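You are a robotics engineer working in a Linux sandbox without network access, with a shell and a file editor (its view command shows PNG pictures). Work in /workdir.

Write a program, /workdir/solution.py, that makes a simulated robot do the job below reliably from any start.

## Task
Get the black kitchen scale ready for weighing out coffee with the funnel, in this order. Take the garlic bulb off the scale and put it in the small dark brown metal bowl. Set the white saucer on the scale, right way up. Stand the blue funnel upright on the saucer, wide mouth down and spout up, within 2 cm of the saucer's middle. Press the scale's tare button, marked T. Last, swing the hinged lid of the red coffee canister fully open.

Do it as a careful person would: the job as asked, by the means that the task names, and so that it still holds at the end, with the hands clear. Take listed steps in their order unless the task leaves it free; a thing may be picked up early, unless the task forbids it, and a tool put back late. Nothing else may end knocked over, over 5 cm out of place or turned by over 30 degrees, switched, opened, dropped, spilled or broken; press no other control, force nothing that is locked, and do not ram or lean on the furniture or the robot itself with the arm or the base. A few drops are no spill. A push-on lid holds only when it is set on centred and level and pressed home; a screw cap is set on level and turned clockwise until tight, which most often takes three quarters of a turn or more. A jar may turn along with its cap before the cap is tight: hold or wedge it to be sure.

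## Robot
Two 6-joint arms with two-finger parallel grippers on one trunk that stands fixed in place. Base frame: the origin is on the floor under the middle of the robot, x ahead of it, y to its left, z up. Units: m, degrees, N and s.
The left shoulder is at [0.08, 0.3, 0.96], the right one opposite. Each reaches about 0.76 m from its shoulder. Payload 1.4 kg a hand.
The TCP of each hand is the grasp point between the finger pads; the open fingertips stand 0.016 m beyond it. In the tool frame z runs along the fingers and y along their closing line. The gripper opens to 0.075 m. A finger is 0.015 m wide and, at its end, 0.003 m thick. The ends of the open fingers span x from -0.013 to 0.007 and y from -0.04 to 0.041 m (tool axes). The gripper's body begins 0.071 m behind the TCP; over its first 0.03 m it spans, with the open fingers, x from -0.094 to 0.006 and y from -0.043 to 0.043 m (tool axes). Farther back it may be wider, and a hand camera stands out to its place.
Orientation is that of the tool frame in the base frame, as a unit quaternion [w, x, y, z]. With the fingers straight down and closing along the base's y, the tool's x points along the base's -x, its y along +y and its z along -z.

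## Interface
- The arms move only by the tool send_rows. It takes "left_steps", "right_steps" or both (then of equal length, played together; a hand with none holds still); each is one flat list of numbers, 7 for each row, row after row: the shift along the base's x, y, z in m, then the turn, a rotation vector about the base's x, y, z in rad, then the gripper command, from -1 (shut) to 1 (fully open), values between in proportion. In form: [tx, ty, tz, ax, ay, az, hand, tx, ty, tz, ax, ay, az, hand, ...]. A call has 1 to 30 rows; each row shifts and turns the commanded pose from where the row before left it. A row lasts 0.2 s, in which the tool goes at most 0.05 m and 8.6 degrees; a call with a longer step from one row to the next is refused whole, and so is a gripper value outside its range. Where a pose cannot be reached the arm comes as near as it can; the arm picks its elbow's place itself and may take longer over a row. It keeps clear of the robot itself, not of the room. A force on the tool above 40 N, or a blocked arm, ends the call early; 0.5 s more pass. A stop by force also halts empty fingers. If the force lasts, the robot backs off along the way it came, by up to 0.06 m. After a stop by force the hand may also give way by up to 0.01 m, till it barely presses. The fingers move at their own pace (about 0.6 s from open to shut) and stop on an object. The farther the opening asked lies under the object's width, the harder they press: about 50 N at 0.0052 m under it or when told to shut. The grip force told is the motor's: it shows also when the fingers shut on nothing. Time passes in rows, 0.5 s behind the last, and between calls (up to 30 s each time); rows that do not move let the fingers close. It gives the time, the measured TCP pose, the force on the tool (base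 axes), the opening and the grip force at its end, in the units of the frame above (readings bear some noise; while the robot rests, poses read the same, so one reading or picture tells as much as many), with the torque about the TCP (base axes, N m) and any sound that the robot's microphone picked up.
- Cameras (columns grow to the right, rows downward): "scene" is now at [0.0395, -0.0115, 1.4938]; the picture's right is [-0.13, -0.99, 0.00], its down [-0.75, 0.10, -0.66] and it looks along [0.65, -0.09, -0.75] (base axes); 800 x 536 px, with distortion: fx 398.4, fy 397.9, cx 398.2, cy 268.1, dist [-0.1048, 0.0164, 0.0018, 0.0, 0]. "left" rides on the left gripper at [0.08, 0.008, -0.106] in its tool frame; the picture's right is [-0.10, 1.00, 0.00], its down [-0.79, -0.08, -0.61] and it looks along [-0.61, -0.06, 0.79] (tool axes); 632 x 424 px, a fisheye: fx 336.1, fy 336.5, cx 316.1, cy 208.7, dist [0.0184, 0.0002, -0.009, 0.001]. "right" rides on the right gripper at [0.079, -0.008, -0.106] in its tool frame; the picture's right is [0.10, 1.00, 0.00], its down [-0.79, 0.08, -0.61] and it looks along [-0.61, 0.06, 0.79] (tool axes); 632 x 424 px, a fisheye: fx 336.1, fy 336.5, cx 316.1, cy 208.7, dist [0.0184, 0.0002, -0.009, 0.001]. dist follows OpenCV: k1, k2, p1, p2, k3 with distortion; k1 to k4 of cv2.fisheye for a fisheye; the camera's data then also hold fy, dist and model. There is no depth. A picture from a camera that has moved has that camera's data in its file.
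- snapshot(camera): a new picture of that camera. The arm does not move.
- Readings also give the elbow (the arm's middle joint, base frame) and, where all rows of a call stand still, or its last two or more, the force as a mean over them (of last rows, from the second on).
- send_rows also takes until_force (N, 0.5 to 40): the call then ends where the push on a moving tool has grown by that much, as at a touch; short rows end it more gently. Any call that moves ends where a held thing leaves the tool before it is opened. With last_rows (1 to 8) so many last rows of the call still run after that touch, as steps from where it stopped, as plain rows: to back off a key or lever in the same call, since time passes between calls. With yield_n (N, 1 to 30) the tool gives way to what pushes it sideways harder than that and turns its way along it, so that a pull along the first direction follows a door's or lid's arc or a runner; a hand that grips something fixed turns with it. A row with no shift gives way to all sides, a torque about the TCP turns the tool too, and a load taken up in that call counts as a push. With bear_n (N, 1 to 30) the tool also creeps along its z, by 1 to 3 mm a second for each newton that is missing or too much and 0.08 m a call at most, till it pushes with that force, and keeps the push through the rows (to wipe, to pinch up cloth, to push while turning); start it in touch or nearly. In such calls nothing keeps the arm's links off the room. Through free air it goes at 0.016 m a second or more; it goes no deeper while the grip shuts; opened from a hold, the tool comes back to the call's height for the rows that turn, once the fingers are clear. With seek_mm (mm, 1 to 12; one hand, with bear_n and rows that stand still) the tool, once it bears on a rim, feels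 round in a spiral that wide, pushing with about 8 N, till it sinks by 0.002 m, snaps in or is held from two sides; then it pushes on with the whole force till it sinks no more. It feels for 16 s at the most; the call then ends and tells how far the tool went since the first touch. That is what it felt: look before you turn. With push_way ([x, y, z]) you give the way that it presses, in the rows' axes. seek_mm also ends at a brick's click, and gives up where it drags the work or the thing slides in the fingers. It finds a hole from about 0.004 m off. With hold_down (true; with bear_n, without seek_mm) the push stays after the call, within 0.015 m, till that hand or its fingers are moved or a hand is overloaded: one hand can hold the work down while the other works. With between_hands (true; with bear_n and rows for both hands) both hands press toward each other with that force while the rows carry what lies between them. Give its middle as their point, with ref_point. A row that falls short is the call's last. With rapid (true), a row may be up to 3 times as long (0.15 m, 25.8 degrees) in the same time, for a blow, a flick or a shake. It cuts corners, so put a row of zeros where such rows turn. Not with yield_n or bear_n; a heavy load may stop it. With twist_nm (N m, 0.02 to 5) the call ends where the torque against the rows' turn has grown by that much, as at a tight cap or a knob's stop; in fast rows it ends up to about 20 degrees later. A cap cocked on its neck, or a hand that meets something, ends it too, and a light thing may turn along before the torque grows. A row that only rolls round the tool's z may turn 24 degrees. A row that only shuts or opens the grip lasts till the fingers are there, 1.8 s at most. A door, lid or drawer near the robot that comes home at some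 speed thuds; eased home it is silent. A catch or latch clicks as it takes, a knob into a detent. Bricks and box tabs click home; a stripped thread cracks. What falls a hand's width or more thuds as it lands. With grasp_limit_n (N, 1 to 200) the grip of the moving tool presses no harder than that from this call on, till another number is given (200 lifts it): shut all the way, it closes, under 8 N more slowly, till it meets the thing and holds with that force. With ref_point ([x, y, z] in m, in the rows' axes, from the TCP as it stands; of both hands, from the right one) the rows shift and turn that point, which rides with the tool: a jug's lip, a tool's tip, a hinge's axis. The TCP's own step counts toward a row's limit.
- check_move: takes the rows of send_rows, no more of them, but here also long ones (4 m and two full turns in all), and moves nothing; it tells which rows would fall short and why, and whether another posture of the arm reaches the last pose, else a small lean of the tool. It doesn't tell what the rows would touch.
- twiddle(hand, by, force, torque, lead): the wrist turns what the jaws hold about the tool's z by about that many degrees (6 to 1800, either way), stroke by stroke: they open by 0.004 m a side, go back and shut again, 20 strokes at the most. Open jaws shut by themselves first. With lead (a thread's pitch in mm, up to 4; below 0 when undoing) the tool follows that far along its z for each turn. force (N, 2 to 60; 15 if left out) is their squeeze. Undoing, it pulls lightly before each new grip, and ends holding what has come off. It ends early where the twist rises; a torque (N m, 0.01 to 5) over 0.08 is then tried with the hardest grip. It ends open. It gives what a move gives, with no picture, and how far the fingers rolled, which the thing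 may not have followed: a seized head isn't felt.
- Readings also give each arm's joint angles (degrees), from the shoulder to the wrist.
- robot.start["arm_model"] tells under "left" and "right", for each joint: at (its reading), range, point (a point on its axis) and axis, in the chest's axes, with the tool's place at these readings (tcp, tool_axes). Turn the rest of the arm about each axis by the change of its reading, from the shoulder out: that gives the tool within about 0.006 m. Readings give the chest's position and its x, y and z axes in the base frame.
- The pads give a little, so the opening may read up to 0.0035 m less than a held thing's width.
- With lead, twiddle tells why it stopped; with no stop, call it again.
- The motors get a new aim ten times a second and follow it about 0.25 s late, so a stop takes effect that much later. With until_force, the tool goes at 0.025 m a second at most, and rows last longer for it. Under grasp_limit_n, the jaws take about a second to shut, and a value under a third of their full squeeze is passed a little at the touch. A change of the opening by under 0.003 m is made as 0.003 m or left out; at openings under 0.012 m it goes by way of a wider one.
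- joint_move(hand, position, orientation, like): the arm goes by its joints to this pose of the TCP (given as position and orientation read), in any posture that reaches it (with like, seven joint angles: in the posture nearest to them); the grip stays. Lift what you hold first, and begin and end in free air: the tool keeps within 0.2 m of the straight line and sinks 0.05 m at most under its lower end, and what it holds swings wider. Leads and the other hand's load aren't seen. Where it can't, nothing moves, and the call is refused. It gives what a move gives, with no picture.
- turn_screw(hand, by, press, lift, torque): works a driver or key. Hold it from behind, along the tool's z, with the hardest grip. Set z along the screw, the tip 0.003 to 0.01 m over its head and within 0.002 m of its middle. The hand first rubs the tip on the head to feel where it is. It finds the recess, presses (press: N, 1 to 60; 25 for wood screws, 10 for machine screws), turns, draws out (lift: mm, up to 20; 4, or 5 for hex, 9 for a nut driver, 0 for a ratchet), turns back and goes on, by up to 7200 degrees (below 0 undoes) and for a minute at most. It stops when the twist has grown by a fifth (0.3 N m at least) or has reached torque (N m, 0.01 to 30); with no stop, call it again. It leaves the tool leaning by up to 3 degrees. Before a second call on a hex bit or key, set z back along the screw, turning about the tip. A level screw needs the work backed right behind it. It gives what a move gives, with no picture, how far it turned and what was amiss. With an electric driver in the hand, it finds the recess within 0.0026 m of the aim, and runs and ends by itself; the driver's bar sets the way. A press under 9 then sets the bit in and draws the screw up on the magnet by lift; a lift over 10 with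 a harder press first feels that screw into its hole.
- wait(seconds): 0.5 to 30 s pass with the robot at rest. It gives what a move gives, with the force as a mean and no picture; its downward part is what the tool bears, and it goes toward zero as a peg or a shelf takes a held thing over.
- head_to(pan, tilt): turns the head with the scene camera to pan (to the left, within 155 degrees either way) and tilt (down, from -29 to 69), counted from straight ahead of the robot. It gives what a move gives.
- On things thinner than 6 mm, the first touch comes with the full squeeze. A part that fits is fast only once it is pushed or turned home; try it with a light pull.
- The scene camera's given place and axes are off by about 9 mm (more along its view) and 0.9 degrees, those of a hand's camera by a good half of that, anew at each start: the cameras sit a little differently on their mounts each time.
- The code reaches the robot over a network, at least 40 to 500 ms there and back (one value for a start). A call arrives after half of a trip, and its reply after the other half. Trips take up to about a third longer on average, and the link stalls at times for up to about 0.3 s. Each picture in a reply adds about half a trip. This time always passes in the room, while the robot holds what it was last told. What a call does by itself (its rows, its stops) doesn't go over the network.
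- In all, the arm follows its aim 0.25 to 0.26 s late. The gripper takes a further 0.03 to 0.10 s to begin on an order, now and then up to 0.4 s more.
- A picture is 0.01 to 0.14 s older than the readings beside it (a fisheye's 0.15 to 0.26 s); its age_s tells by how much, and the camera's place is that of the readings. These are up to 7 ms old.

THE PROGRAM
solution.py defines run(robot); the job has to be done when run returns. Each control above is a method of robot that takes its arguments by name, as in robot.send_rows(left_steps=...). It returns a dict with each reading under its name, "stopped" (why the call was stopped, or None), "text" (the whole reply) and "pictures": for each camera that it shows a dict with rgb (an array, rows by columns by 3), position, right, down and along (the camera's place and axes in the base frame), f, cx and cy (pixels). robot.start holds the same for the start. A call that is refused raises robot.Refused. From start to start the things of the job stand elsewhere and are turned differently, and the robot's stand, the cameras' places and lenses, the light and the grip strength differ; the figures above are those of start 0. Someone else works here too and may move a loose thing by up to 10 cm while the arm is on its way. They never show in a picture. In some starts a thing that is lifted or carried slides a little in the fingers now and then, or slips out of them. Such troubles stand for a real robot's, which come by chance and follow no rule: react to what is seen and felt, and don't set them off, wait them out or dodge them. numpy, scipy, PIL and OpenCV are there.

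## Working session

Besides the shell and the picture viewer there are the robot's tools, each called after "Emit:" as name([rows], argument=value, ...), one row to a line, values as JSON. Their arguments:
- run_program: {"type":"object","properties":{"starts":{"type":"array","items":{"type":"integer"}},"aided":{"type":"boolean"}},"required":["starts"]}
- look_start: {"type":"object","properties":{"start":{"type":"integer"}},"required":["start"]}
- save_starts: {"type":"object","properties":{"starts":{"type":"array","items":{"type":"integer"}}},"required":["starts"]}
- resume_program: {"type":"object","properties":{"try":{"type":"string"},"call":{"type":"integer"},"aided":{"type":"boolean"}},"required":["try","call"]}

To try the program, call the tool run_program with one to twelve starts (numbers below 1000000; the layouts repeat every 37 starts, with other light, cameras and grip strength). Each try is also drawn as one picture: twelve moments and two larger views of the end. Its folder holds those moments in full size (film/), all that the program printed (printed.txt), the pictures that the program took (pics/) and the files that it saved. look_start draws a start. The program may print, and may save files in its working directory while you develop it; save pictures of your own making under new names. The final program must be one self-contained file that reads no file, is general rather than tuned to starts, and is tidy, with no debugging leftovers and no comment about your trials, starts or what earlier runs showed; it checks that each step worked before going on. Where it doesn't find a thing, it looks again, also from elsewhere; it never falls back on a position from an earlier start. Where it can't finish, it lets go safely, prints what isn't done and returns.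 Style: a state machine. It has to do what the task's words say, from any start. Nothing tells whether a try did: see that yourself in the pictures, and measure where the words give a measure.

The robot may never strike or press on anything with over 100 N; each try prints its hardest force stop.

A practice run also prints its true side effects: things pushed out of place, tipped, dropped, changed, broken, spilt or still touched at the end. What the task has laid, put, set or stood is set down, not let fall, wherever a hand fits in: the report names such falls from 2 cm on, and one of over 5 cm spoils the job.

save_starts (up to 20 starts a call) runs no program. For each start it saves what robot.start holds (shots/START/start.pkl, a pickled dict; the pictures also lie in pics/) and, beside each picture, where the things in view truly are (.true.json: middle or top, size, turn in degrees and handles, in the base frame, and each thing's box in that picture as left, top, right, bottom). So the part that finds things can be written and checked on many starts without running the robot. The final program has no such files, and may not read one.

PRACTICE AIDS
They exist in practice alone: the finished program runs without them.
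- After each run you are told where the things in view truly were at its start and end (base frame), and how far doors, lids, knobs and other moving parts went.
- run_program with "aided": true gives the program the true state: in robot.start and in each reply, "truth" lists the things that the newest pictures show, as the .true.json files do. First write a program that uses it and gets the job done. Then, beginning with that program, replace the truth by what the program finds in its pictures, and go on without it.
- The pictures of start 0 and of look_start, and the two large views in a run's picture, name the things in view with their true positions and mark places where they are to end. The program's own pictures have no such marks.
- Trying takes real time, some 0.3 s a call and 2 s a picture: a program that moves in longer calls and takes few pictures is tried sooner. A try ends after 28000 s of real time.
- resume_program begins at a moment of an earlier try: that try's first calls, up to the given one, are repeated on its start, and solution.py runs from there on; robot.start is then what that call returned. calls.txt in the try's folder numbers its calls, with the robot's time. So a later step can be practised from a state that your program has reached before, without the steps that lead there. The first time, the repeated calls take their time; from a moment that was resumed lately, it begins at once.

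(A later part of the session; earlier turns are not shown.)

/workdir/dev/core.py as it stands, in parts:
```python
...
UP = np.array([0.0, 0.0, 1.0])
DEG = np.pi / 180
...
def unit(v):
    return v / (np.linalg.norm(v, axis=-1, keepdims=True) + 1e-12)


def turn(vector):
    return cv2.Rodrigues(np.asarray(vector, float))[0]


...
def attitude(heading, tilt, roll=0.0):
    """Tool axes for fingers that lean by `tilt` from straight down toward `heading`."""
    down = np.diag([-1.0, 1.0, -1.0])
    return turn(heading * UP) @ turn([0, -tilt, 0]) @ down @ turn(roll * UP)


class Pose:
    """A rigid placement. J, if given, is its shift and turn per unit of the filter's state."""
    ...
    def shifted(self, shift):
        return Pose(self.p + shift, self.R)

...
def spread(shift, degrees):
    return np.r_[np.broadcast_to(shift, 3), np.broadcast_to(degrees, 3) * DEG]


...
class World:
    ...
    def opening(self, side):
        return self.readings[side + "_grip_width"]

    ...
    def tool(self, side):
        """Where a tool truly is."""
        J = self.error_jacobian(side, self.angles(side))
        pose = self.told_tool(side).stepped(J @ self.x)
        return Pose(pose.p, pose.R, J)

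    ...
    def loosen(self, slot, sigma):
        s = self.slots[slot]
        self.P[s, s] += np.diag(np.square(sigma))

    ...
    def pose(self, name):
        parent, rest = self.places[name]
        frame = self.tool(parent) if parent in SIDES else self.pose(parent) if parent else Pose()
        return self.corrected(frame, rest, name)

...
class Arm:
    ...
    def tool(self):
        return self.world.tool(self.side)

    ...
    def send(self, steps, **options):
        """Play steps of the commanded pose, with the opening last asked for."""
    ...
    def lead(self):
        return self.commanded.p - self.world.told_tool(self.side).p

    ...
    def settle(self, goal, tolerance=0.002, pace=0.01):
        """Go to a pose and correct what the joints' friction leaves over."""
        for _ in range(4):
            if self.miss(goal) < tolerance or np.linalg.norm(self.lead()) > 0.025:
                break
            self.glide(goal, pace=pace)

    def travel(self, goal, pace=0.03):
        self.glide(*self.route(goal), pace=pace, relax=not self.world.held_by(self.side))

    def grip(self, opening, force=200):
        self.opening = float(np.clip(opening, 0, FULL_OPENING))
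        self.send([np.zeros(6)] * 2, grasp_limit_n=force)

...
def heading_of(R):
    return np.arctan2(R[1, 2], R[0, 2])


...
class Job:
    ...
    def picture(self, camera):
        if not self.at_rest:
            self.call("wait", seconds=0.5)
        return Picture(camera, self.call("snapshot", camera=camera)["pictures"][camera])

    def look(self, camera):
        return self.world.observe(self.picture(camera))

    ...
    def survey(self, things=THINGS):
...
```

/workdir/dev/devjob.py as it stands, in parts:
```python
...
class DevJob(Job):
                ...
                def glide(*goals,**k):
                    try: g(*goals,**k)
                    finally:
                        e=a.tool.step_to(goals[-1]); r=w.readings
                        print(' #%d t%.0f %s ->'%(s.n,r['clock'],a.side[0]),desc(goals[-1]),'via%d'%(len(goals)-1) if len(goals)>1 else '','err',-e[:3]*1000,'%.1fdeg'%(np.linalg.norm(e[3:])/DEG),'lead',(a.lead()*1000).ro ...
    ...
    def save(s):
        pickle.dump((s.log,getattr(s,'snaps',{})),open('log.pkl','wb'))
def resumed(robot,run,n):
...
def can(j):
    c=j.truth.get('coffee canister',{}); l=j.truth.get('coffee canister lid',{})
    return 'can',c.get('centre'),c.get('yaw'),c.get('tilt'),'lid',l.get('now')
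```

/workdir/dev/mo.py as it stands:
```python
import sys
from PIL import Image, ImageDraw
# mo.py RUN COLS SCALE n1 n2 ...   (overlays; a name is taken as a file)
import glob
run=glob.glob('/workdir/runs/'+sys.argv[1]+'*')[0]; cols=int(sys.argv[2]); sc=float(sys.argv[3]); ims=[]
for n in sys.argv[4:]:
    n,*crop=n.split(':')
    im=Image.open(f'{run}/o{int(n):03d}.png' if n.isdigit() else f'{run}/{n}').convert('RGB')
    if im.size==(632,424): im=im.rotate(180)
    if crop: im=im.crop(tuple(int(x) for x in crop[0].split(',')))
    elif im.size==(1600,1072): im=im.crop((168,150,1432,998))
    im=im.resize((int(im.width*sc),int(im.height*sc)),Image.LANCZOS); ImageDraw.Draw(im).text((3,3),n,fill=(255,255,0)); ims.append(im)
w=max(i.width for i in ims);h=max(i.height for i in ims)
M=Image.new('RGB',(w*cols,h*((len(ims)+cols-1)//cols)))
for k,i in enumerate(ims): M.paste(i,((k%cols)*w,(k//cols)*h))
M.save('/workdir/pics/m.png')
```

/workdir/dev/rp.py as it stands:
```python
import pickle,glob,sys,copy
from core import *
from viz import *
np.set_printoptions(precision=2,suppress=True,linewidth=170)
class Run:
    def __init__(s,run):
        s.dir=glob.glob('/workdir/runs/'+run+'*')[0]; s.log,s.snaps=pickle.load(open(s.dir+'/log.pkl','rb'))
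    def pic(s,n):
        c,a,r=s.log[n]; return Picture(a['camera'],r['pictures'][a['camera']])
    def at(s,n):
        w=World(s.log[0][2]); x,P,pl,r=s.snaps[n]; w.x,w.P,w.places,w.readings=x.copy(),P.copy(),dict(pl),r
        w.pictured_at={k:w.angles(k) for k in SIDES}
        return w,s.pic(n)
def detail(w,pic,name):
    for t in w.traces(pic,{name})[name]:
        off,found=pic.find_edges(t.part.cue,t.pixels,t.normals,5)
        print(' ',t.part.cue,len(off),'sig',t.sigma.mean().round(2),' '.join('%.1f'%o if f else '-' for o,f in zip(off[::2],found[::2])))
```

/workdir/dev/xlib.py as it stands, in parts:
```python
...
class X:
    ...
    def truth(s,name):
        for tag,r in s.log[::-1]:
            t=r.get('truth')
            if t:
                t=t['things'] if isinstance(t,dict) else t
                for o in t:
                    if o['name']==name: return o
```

```bash
cd /workdir && python3 dev/mo.py 019 3 0.42 9 13 16 61 86 106; python3 - <<'E'
import pickle,glob
log,snaps=pickle.load(open(glob.glob('/workdir/runs/019*')[0]+'/log.pkl','rb')) if 0 else (None,None)
E
cd dev && python3 - <<'E'
from rp import *
r=Run('019')
for n in range(6,17):
    c,a,rep=r.log[n]; t=rep.get('truth')
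    if t:
        t=t['things'] if isinstance(t,dict) else t
        print(n,c,[(o['centre'],o['yaw']) for o in t if o['name']=='coffee canister'])
E
```

```text
6 snapshot [([0.61, 0.2, 0.942], -90.0)]
7 send_rows [([0.616, 0.2, 0.943], -88.0)]
8 wait [([0.616, 0.2, 0.943], -87.0)]
9 snapshot [([0.616, 0.2, 0.943], -87.0)]
10 send_rows [([0.63, 0.192, 0.943], -71.0)]
11 send_rows [([0.631, 0.193, 0.942], -71.0)]
12 wait [([0.631, 0.193, 0.943], -71.0)]
13 snapshot [([0.631, 0.193, 0.943], -71.0)]
14 send_rows [([0.643, 0.195, 0.942], -65.0)]
15 wait [([0.643, 0.195, 0.943], -65.0)]
16 snapshot [([0.643, 0.195, 0.943], -65.0)]
```

View /workdir/pics/m.png

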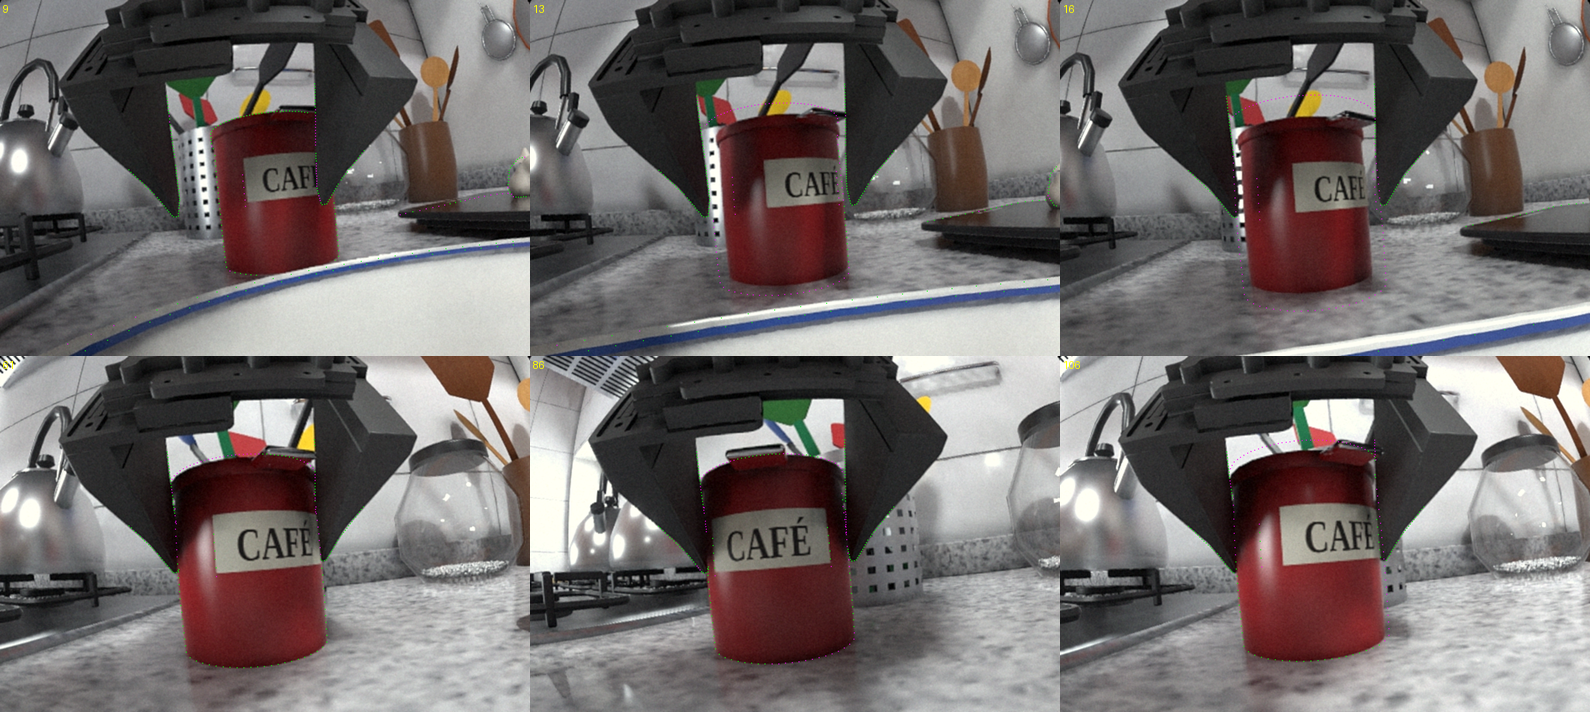

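```bash
cd /workdir && cat > solution.py <<'E'
import sys; sys.path.insert(0,'/workdir/dev')
from devjob import *
def hold(h,t,z,a=0.0135):
    R=attitude(h*DEG,t*DEG); ah=np.array([np.cos(h*DEG),np.sin(h*DEG),0])
    return Pose(-a*ah+z*UP-R@[-0.0046,0,0.016],R)
def lid(j):
    w=j.world; L=j.arms['left']; j.look('left')
    x=j.truth['coffee canister']['centre']
    hs={(56,20):(0,-7,-14,-20,7),(61,20):(-20,14,-10,20,-3),(61,15):(-14,-18,10,0,-22)}[(round(x[0]*100),round(x[1]*100))]
    for h in hs:
        t,z,f=56,.052,25
        def H(a): return w.pose('canister')@hold(h,t,z,a)
        L.travel(H(.08)); j.look('left'); L.settle(H(.062)); j.look('left'); L.settle(H(.022),tolerance=.0012); j.look('left'); L.settle(H(.020),tolerance=.001)
        c0=np.array(j.truth['coffee canister']['centre']); p0=w.pose('canister').p
        L.glide(H(-.003),pace=.003); j.picture('left'); c1=np.array(j.truth['coffee canister']['centre'])
        hd=heading_of(L.tool.R); d=turn(-hd*UP)@(p0+c1-c0-L.tool([-0.0046,0,0.016]))
        print('IN',h,'rel %.0f'%(hd/DEG-j.truth['coffee canister']['yaw']-90),'a,l',d[:2]*1000,'pushed',(c1-c0)*1000,'w %.1f'%(w.opening('left')*1000),end=' ')
        try:
            L.grip(0,f); j.picture('left'); print('\nGRIP',(j.truth['coffee canister']['centre']-c1)*1000,'rel %.0f'%(hd/DEG-j.truth['coffee canister']['yaw']-90),w.opening('left'),w.readings['left_gripper_force'])
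            z0=L.tool.p[2]; L.send([np.r_[0,0,-.005,0,0,0]]*12+[np.zeros(6)]*2); print('DOWN slid %.1f'%((z0-L.tool.p[2])*1000),*can(j),w.opening('left'),L.lead()*1000,w.readings['left_ft_force'])
            L.send([np.r_[0,0,.005,0,0,0]]*12+[np.zeros(6)]*2)
            L.send([np.r_[-.004,0,0,0,0,0]]*8+[np.zeros(6)]*2); print('PULL',*can(j),w.opening('left'),L.lead()*1000)
        except Setback as e: j.picture('left'); print('LOST',*can(j))
        L.grip(0.075); L.glide(L.tool.shifted(-.06*unit(L.tool.R[:,2]*[1,1,0])+[0,0,.005]),relax=True,pace=.01)
        w.loosen('canister',spread([.02,.02,0],[0,0,10])); j.look('left'); j.look('left')
def run(robot):
    sys.stdout=open('debug.txt','w')
    j=DevJob(robot); w=j.world
    try:
        j.survey(); print('== lid'); lid(j)
    except Exception: traceback.print_exc(file=sys.stdout)
    j.save(); sys.stdout.flush()
E
```

```text
(no output)
```

Emit:
run_program(starts=[8,16,20], aided=true)

```text
start 8: the program ran to its end; ended at 196 s after 135 calls; force stops 0; side effects: coffee caddy was pushed out of place; picture: runs/020_start8/film.png
truly, at the start (base frame, m): garlic middle [0.521, 0.062, 0.936], turned -27.0 degrees; copper bowl middle [0.413, -0.215, 0.93], turned 155.0 degrees; saucer middle [0.382, 0.211, 0.911], turned -15.0 degrees; kitchen scale pan top [0.498, 0.0, 0.918], turned -90.0 degrees; funnel middle [0.569, -0.214, 0.962], turned -90.0 degrees; kitchen scale tare button middle [0.394, -0.055, 0.919], slid to -0.0 (shut 0.0, open 0.002); coffee canister lid middle [0.558, 0.2, 0.989], turned to -0.0 degrees (shut 0.0, open 105.0); matches box middle [0.58, -0.34, 0.915], turned -90.0 degrees; wooden spoon middle [0.747, -0.198, 1.05], turned -162.0 degrees; strainer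 middle [0.5, -0.423, 1.291], turned -90.0 degrees; coffee canister middle [0.56, 0.2, 0.942], turned -90.0 degrees; front right gas knob middle [0.46, 0.55, 0.919], turned to 0.0 degrees (shut 0.0, open 180.0); kitchen scale middle [0.48, 0.0, 0.909], turned -90.0 degrees; spoon crock middle [0.795, -0.2, 0.975], turned -90.0 degrees; utensil unit top drawer middle [0.544, -0.215, 0.719], slid to 0.0 (shut 0.0, open 0.43); tea strainer middle [0.67, -0.434, 1.279], turned -90.0 degrees
truly, at the end (base frame, m): garlic middle [0.521, 0.062, 0.936], turned -27.0 degrees; copper bowl middle [0.413, -0.215, 0.93], turned 155.0 degrees; saucer middle [0.382, 0.211, 0.911], turned -15.0 degrees; kitchen scale pan top [0.498, 0.0, 0.918], turned -90.0 degrees; funnel middle [0.569, -0.214, 0.962], turned -90.0 degrees; kitchen scale tare button middle [0.394, -0.055, 0.919], slid to -0.0 (shut 0.0, open 0.002); coffee canister lid middle [0.689, 0.172, 0.989], turned to -0.0 degrees (shut 0.0, open 105.0); coffee canister middle [0.691, 0.172, 0.942], turned -99.0 degrees; spatula middle [0.744, 0.244, 1.027], turned -139.0 degrees; spatula middle [0.737, 0.185, 1.039], turned -124.0 degrees; utensil caddy middle [0.779, 0.217, 0.97], turned -88.0 degrees; kitchen scale middle [0.48, 0.0, 0.909], turned -90.0 degrees; silicone pot grip middle [0.25, -0.542, 1.051], turned -90.0 degrees; serving spoon middle [0.79, 0.18, 1.023], turned -145.0 degrees; serving spoon middle [0.79, 0.261, 1.035], turned -154.0 degrees; spatula middle [0.825, 0.214, 1.031], turned -163.0 degrees
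truly, parts that move: kitchen scale tare button slides from 0 (shut) to 2 (open) mm: -0 at the start, -0 to -0 on the way, -0 at the end; coffee canister lid turns from 0 (shut) to 105 (open) degrees: -0 at the start, -0 to -0 on the way, -0 at the end; front right gas knob turns from 0 (shut) to 180 (open) degrees: 0 at the start, 0 to 0 on the way, 0 at the end; utensil unit top drawer slides from 0 (shut) to 430 (open) mm: 0 at the start, 0 to 0 on the way, 0 at the end; back right gas knob turns from 0 (shut) to 180 (open) degrees: 0 at the start, 0 to 0 on the way, 0 at the end; kettle whistle turns from 0 (shut) to 70 (open) degrees: -0 at the start, -0 to -0 on the way, -0 at the end

start 16: the program ran to its end; ended at 199 s after 135 calls; force stops 0; side effects: coffee caddy was pushed out of place; picture: runs/020_start16/film.png
truly, at the start (base frame, m): garlic middle [0.541, -0.011, 0.936], turned 178.0 degrees; copper bowl middle [0.442, -0.318, 0.93], turned -106.0 degrees; saucer middle [0.436, 0.222, 0.911], turned 22.0 degrees; kitchen scale pan top [0.548, 0.0, 0.918], turned -90.0 degrees; funnel middle [0.532, -0.172, 0.962], turned -90.0 degrees; kitchen scale tare button middle [0.444, -0.055, 0.919], slid to -0.0 (shut 0.0, open 0.002); coffee canister lid middle [0.608, 0.2, 0.989], turned to -0.0 degrees (shut 0.0, open 105.0); front right gas knob middle [0.51, 0.55, 0.919], turned to 0.0 degrees (shut 0.0, open 180.0); coffee canister middle [0.61, 0.2, 0.942], turned -90.0 degrees; kitchen scale middle [0.53, 0.0, 0.909], turned -90.0 degrees; utensil unit top drawer middle [0.594, -0.215, 0.719], slid to 0.0 (shut 0.0, open 0.43); matches box middle [0.63, -0.34, 0.915], turned -90.0 degrees; silicone pot grip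 middle [0.3, -0.542, 1.051], turned -90.0 degrees; back right gas knob middle [0.51, 0.613, 0.919], turned to 0.0 degrees (shut 0.0, open 180.0); back middle gas knob middle [0.51, 0.675, 0.919], turned to 0.0 degrees (shut 0.0, open 180.0)
truly, at the end (base frame, m): garlic middle [0.541, -0.011, 0.936], turned 178.0 degrees; copper bowl middle [0.442, -0.318, 0.93], turned -106.0 degrees; saucer middle [0.435, 0.224, 0.911], turned 18.0 degrees; kitchen scale pan top [0.548, 0.0, 0.918], turned -90.0 degrees; funnel middle [0.532, -0.172, 0.962], turned -90.0 degrees; kitchen scale tare button middle [0.444, -0.055, 0.919], slid to -0.0 (shut 0.0, open 0.002); coffee canister lid middle [0.735, 0.232, 0.989], turned to -0.0 degrees (shut 0.0, open 105.0); coffee canister middle [0.737, 0.232, 0.942], turned -74.0 degrees; spatula middle [0.803, 0.247, 1.027], turned -142.0 degrees; spatula middle [0.792, 0.188, 1.039], turned -127.0 degrees; utensil caddy middle [0.836, 0.218, 0.97], turned -91.0 degrees; kitchen scale middle [0.53, 0.0, 0.909], turned -90.0 degrees; silicone pot grip middle [0.3, -0.542, 1.051], turned -90.0 degrees; serving spoon middle [0.845, 0.181, 1.023], turned -148.0 degrees; serving spoon middle [0.849, 0.262, 1.035], turned -157.0 degrees; kettle whistle middle [0.761, 0.416, 1.069], turned to -0.0 degrees (shut 0.0, open 70.0)
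truly, parts that move: kitchen scale tare button slides from 0 (shut) to 2 (open) mm: -0 at the start, -0 to -0 on the way, -0 at the end; coffee canister lid turns from 0 (shut) to 105 (open) degrees: -0 at the start, -0 to -0 on the way, -0 at the end; front right gas knob turns from 0 (shut) to 180 (open) degrees: 0 at the start, 0 to 0 on the way, 0 at the end; utensil unit top drawer slides from 0 (shut) to 430 (open) mm: 0 at the start, 0 to 0 on the way, 0 at the end; back right gas knob turns from 0 (shut) to 180 (open) degrees: 0 at the start, 0 to 0 on the way, 0 at the end; back middle gas knob turns from 0 (shut) to 180 (open) degrees: 0 at the start, 0 to 0 on the way, 0 at the end; kettle whistle turns from 0 (shut) to 70 (open) degrees: -0 at the start, -0 to -0 on the way, -0 at the end

start 20: the program ran to its end; ended at 176 s after 139 calls; force stops 0; side effects: coffee caddy was pushed out of place; picture: runs/020_start20/film.png
truly, at the start (base frame, m): garlic middle [0.482, -0.054, 0.936], turned 179.0 degrees; copper bowl middle [0.418, -0.235, 0.93], turned -94.0 degrees; saucer middle [0.429, 0.161, 0.911], turned 57.0 degrees; kitchen scale pan top [0.548, -0.05, 0.918], turned -90.0 degrees; funnel middle [0.596, -0.246, 0.962], turned -90.0 degrees; kitchen scale tare button middle [0.444, -0.105, 0.919], slid to -0.0 (shut 0.0, open 0.002); coffee canister lid middle [0.608, 0.15, 0.989], turned to -0.0 degrees (shut 0.0, open 105.0); front right gas knob middle [0.51, 0.5, 0.919], turned to 0.0 degrees (shut 0.0, open 180.0); back right gas knob middle [0.51, 0.563, 0.919], turned to 0.0 degrees (shut 0.0, open 180.0); matches box middle [0.63, -0.39, 0.915], turned -90.0 degrees; coffee canister middle [0.61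, 0.15, 0.942], turned -90.0 degrees; utensil unit top drawer middle [0.594, -0.265, 0.719], slid to 0.0 (shut 0.0, open 0.43); back middle gas knob middle [0.51, 0.625, 0.919], turned to 0.0 degrees (shut 0.0, open 180.0); kitchen scale middle [0.53, -0.05, 0.909], turned -90.0 degrees; oven door middle [0.358, -0.797, 0.888], turned to -0.0 degrees (shut 0.0, open 88.0); back left gas knob middle [0.51, 0.688, 0.919], turned to 0.0 degrees (shut 0.0, open 180.0)
truly, at the end (base frame, m): garlic middle [0.482, -0.054, 0.936], turned 179.0 degrees; copper bowl middle [0.418, -0.235, 0.93], turned -94.0 degrees; saucer middle [0.429, 0.161, 0.911], turned 57.0 degrees; kitchen scale pan top [0.548, -0.05, 0.918], turned -90.0 degrees; funnel middle [0.596, -0.246, 0.962], turned -90.0 degrees; kitchen scale tare button middle [0.444, -0.105, 0.919], slid to -0.0 (shut 0.0, open 0.002); coffee canister lid middle [0.688, 0.142, 0.989], turned to -0.0 degrees (shut 0.0, open 105.0); coffee canister middle [0.69, 0.142, 0.942], turned -85.0 degrees; spatula middle [0.792, 0.196, 1.027], turned -141.0 degrees; spatula middle [0.783, 0.136, 1.039], turned -126.0 degrees; utensil caddy middle [0.826, 0.167, 0.97], turned -90.0 degrees; kitchen scale middle [0.53, -0.05, 0.909], turned -90.0 degrees; serving spoon middle [0.839, 0.211, 1.035], turned -156.0 degrees; serving spoon middle [0.836, 0.13, 1.023], turned -147.0 degrees; kettle whistle middle [0.761, 0.366, 1.069], turned to -0.0 degrees (shut 0.0, open 70.0); spatula middle [0.872, 0.163, 1.031], turned -164.0 degrees
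truly, parts that move: kitchen scale tare button slides from 0 (shut) to 2 (open) mm: -0 at the start, -0 to -0 on the way, -0 at the end; coffee canister lid turns from 0 (shut) to 105 (open) degrees: -0 at the start, -0 to -0 on the way, -0 at the end; front right gas knob turns from 0 (shut) to 180 (open) degrees: 0 at the start, 0 to 0 on the way, 0 at the end; back right gas knob turns from 0 (shut) to 180 (open) degrees: 0 at the start, 0 to 0 on the way, 0 at the end; utensil unit top drawer slides from 0 (shut) to 430 (open) mm: 0 at the start, 0 to 0 on the way, 0 at the end; back middle gas knob turns from 0 (shut) to 180 (open) degrees: 0 at the start, 0 to 0 on the way, 0 at the end; oven door turns from 0 (shut) to 88 (open) degrees: -0 at the start, -0 to -0 on the way, -0 at the end; back left gas knob turns from 0 (shut) to 180 (open) degrees: 0 at the start, 0 to 0 on the way, 0 at the end
```

```bash
cd /workdir && for d in runs/020*; do echo $d; grep -e ^IN -e ^GRIP -e ^DOWN -e ^PULL -e LOST -e Error -e Setback $d/debug.txt | sed 's/#.*//' | cut -c1-130; done
```

```text
runs/020_start16
IN -20 rel -20 a,l [8.4 1.3] pushed [10.  0.  1.] w 75.0  
GRIP [ 1. -1.  0.] rel -20 0.0739 23.4
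DOWN slid 4.6 can [0.644, 0.193, 0.943] -87.0 0 lid -0.0 0.0739 [-20.4   5.1 -57.5] [-0.8, 0.8, 8.9]
PULL can [0.597, 0.2, 0.943] -87.0 0 lid -0.0 0.0737 [-5.2 -1.  -1.6]
IN 14 rel 11 a,l [8.5 1.2] pushed [11.  2.  0.] w 75.0  
LOST can [0.633, 0.206, 0.943] -76.0 0 lid 0.0
IN -10 rel -49 a,l [17.7  5.6] pushed [24.  2. -1.] w 75.0  
GRIP [14. -8.  0.] rel -53 0.0 24.2
DOWN slid 39.5 can [0.683, 0.199, 0.942] -58.0 0 lid -0.0 0.0 [ -0.6  -5.2 -22.5] [0.7, 1.0, 10.6]
PULL can [0.683, 0.199, 0.942] -58.0 0 lid -0.0 0.0 [-1.  -4.7  6.5]
IN 20 rel -10 a,l [10.4  0.3] pushed [11.  3.  1.] w 75.0  
GRIP [25. 10.  0.] rel 1 0.0211 21.4
DOWN slid 5.7 can [0.735, 0.212, 0.946] -70.0 6 lid -0.0 0.0211 [-13.3   2.8 -59.4] [-3.0, -1.2, 8.7]
PULL can [0.698, 0.22, 0.943] -70.0 1 lid -0.0 0.0211 [-7.6 -2.1 -3.8]
IN -3 rel -1 a,l [ 7.5 -0.2] pushed [8. 1. 0.] w 75.0  
LOST can [0.737, 0.232, 0.943] -74.0 0 lid -0.0
runs/020_start20
IN -14 rel -10 a,l [11.2 -1.9] pushed [ 8. -4.  0.] w 75.0  
LOST can [0.645, 0.141, 0.943] -104.0 0 lid -0.0
IN -18 rel -21 a,l [7.3 0.9] pushed [ 9. -3.  1.] w 74.7  
GRIP [0. 0. 0.] rel -21 0.0738 20.9
DOWN slid 5.1 can [0.672, 0.13, 0.943] -100.0 0 lid -0.0 0.0738 [-17.7   5.4 -59.3] [-3.7, 1.0, 8.8]
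PULL can [0.63, 0.139, 0.943] -100.0 0 lid -0.0 0.0738 [-7.5 -2.9 -3. ]
IN 10 rel 12 a,l [11.   0.2] pushed [12.  0.  0.] w 75.0  
LOST can [0.666, 0.14, 0.942] -86.0 0 lid -0.0
IN 0 rel 1 a,l [ 8.1 -0.1] pushed [7. 0. 0.] w 75.0  
LOST can [0.702, 0.142, 0.943] -86.0 0 lid 0.0
IN -22 rel -24 a,l [7.4 3. ] pushed [10. -1.  0.] w 75.0  
GRIP [ 0. -1.  1.] rel -24 0.0741 22.2
DOWN slid 5.6 can [0.732, 0.134, 0.942] -85.0 0 lid -0.0 0.0738 [-19.6   2.  -60. ] [0.6, 0.4, 7.5]
PULL can [0.69, 0.142, 0.943] -84.0 1 lid 0.0 0.0738 [-9.3 -4.4 -4.3]
runs/020_start8
IN 0 rel -0 a,l [8.9 0.4] pushed [8. 0. 1.] w 75.0  
LOST can [0.597, 0.201, 0.942] -89.0 0 lid 0.0
IN -7 rel -6 a,l [10.  -0.5] pushed [ 7. -2.  1.] w 74.8  
LOST can [0.631, 0.197, 0.943] -96.0 0 lid -0.0
IN -14 rel -12 a,l [11.2 -1.1] pushed [11. -4.  0.] w 75.0  
LOST can [0.669, 0.185, 0.943] -110.0 0 lid -0.0
IN -20 rel -21 a,l [9.9 0.2] pushed [ 9. -4.  1.] w 75.0  
GRIP [0. 0. 0.] rel -20 0.074 26.4
DOWN slid 4.2 can [0.692, 0.171, 0.943] -109.0 1 lid -0.0 0.074 [-12.7   6.  -59.7] [-1.9, 2.6, 9.0]
PULL can [0.654, 0.179, 0.943] -109.0 1 lid 0.0 0.0738 [-6.7 -0.6 -3.7]
IN 7 rel 6 a,l [10.2  0.5] pushed [13. -2.  0.] w 75.0  
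LOST can [0.691, 0.172, 0.943] -99.0 0 lid -0.0
```

```bash
cd /workdir && grep -n -B4 -A2 '== lid' runs/011_start1/debug.txt | cut -c1-160; cat > solution.py <<'E'
import sys; sys.path.insert(0,'/workdir/dev')
from devjob import *
def hold(h,t,z,a=0.0135):
    R=attitude(h*DEG,t*DEG); ah=np.array([np.cos(h*DEG),np.sin(h*DEG),0])
    return Pose(-a*ah+z*UP-R@[-0.0046,0,0.016],R)
def lid(j):
    w=j.world; L=j.arms['left']; L.grip(.075); j.look('left')
    for h in (-21,0,21,-10):
        t,z,f=66,.046,25
        def H(a): return w.pose('canister')@hold(h,t,z,a)
        L.travel(H(.08).shifted(.008*UP)); j.look('left'); L.settle(H(.062)); j.look('left'); L.settle(H(.022),tolerance=.0012); j.look('left'); L.settle(H(.020),tolerance=.001)
        c0=np.array(j.truth['coffee canister']['centre']); p0=w.pose('canister').p
        L.glide(H(-.005),pace=.003); j.picture('left'); c1=np.array(j.truth['coffee canister']['centre'])
        hd=heading_of(L.tool.R); d=turn(-hd*UP)@(p0+c1-c0-L.tool([-0.0046,0,0.016]))
        print('IN',h,'rel %.0f'%(hd/DEG-j.truth['coffee canister']['yaw']-90),'a,l',d*1000,'pushed',(c1-c0)*1000,'w %.1f'%(w.opening('left')*1000),end=' ')
        try:
            L.grip(0,f); j.picture('left'); print('\nGRIP',(j.truth['coffee canister']['centre']-c1)*1000,'rel %.0f'%(hd/DEG-j.truth['coffee canister']['yaw']-90),w.opening('left'),w.readings['left_gripper_force'])
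            L.send([np.r_[-.004,0,0,0,0,0]]*10+[np.zeros(6)]*2); print('PULL',*can(j),w.opening('left'),L.lead()*1000)
        except Setback as e: j.picture('left'); print('LOST',*can(j))
        L.grip(0.075); L.glide(L.tool.shifted(-.06*unit(L.tool.R[:,2]*[1,1,0])+[0,0,.008]),relax=True,pace=.01)
        w.loosen('canister',spread([.02,.02,0],[0,0,10])); j.look('left'); j.look('left')
def run(robot):
    sys.stdout=open('debug.txt','w')
    j=resumed(robot,'011',N0); w=j.world
    try: lid(j)
    except Exception: traceback.print_exc(file=sys.stdout)
    j.save(); sys.stdout.flush()
E
```

```text
118- #152 t256 r -> (494 -60 978) h29 t25 r0  err [-0.5 -0.4 -4.6] 0.3deg lead [0. 0. 5.] F [-5. -4. -3.] w0.0
119- #154 look right  can+(2 -0 -0) lid+0 fun+(-2 5 3)L3/2 sca+(0 0 -1) sau+(1 -0 -1) bow? 
120- #155 t262 r -> (230 -300 1050) h0 t22 r0 via1 err [ 2.7 -0.3 -6.3] 0.7deg lead [-2.  0.  6.] F [1. 1. 1.] w0.0
121- #158 look scene  can+ lid+0 fun+(-2 6 3)L3/2 sca+ sau+(1 -0 -1) bow+(-3 -1 -0) 
122:== lid
123- #159 t271 l -> (551 196 972) h-13 t82 r90 via1 err [ 0.2 -0.1 -0.4] 0.2deg lead [ 0. -0.  0.] F [-3. -1.  2.] w0.0
124- #161 look left  can+(2 -0 -0) lid+0 fun+(-2 6 3)L3/2 sca? sau? bow? 
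```

```bash
cd /workdir && cat solution.py && ls && ls dev src runs | head -120
```

```text
import sys; sys.path.insert(0,'/workdir/dev')
from devjob import *
def hold(h,t,z,a=0.0135):
    R=attitude(h*DEG,t*DEG); ah=np.array([np.cos(h*DEG),np.sin(h*DEG),0])
    return Pose(-a*ah+z*UP-R@[-0.0046,0,0.016],R)
def lid(j):
    w=j.world; L=j.arms['left']; L.grip(.075); j.look('left')
    for h in (-21,0,21,-10):
        t,z,f=66,.046,25
        def H(a): return w.pose('canister')@hold(h,t,z,a)
        L.travel(H(.08).shifted(.008*UP)); j.look('left'); L.settle(H(.062)); j.look('left'); L.settle(H(.022),tolerance=.0012); j.look('left'); L.settle(H(.020),tolerance=.001)
        c0=np.array(j.truth['coffee canister']['centre']); p0=w.pose('canister').p
        L.glide(H(-.005),pace=.003); j.picture('left'); c1=np.array(j.truth['coffee canister']['centre'])
        hd=heading_of(L.tool.R); d=turn(-hd*UP)@(p0+c1-c0-L.tool([-0.0046,0,0.016]))
        print('IN',h,'rel %.0f'%(hd/DEG-j.truth['coffee canister']['yaw']-90),'a,l',d*1000,'pushed',(c1-c0)*1000,'w %.1f'%(w.opening('left')*1000),end=' ')
        try:
            L.grip(0,f); j.picture('left'); print('\nGRIP',(j.truth['coffee canister']['centre']-c1)*1000,'rel %.0f'%(hd/DEG-j.truth['coffee canister']['yaw']-90),w.opening('left'),w.readings['left_gripper_force'])
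            L.send([np.r_[-.004,0,0,0,0,0]]*10+[np.zeros(6)]*2); print('PULL',*can(j),w.opening('left'),L.lead()*1000)
        except Setback as e: j.picture('left'); print('LOST',*can(j))
        L.grip(0.075); L.glide(L.tool.shifted(-.06*unit(L.tool.R[:,2]*[1,1,0])+[0,0,.008]),relax=True,pace=.01)
        w.loosen('canister',spread([.02,.02,0],[0,0,10])); j.look('left'); j.look('left')
def run(robot):
    sys.stdout=open('debug.txt','w')
    j=resumed(robot,'011',N0); w=j.world
    try: lid(j)
    except Exception: traceback.print_exc(file=sys.stdout)
    j.save(); sys.stdout.flush()
dev
pics
runs
shots
solution.py
src
start0
summ.py
dev:
__pycache__
build.sh
cam.py
core.py
dbg.sh
devjob.py
exp_all1.py
fit.py
kin.py
loc.pkl
loc2.pkl
mo.py
mont.py
rec13.pkl
rp.py
t1.py
t10.py
t11.py
t12.py
t13.py
t14.py
t15.py
t16.py
t17.py
t2.py
t3.py
t4.py
t5.py
t6.py
t7.py
t8.py
t9.py
tune.py
viz.py
w0.pkl
xlib.py

runs:
003_start0
004_start0
004_start1
004_start4
005_start0
005_start1
006_start0
007_start0
008_start1
009_start1
010_start1
011_start1
012_start2
012_start38
012_start7
013_start7
014_start7
015_start2
016_start2
017_start2
018_start1
018_start19
018_start3
018_start38
018_start7
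019_start16
020_start16
020_start20
020_start8

src:
p1_geometry.py
p2_camera.py
p3_world.py
p4_motion.py
p5_job.py
```

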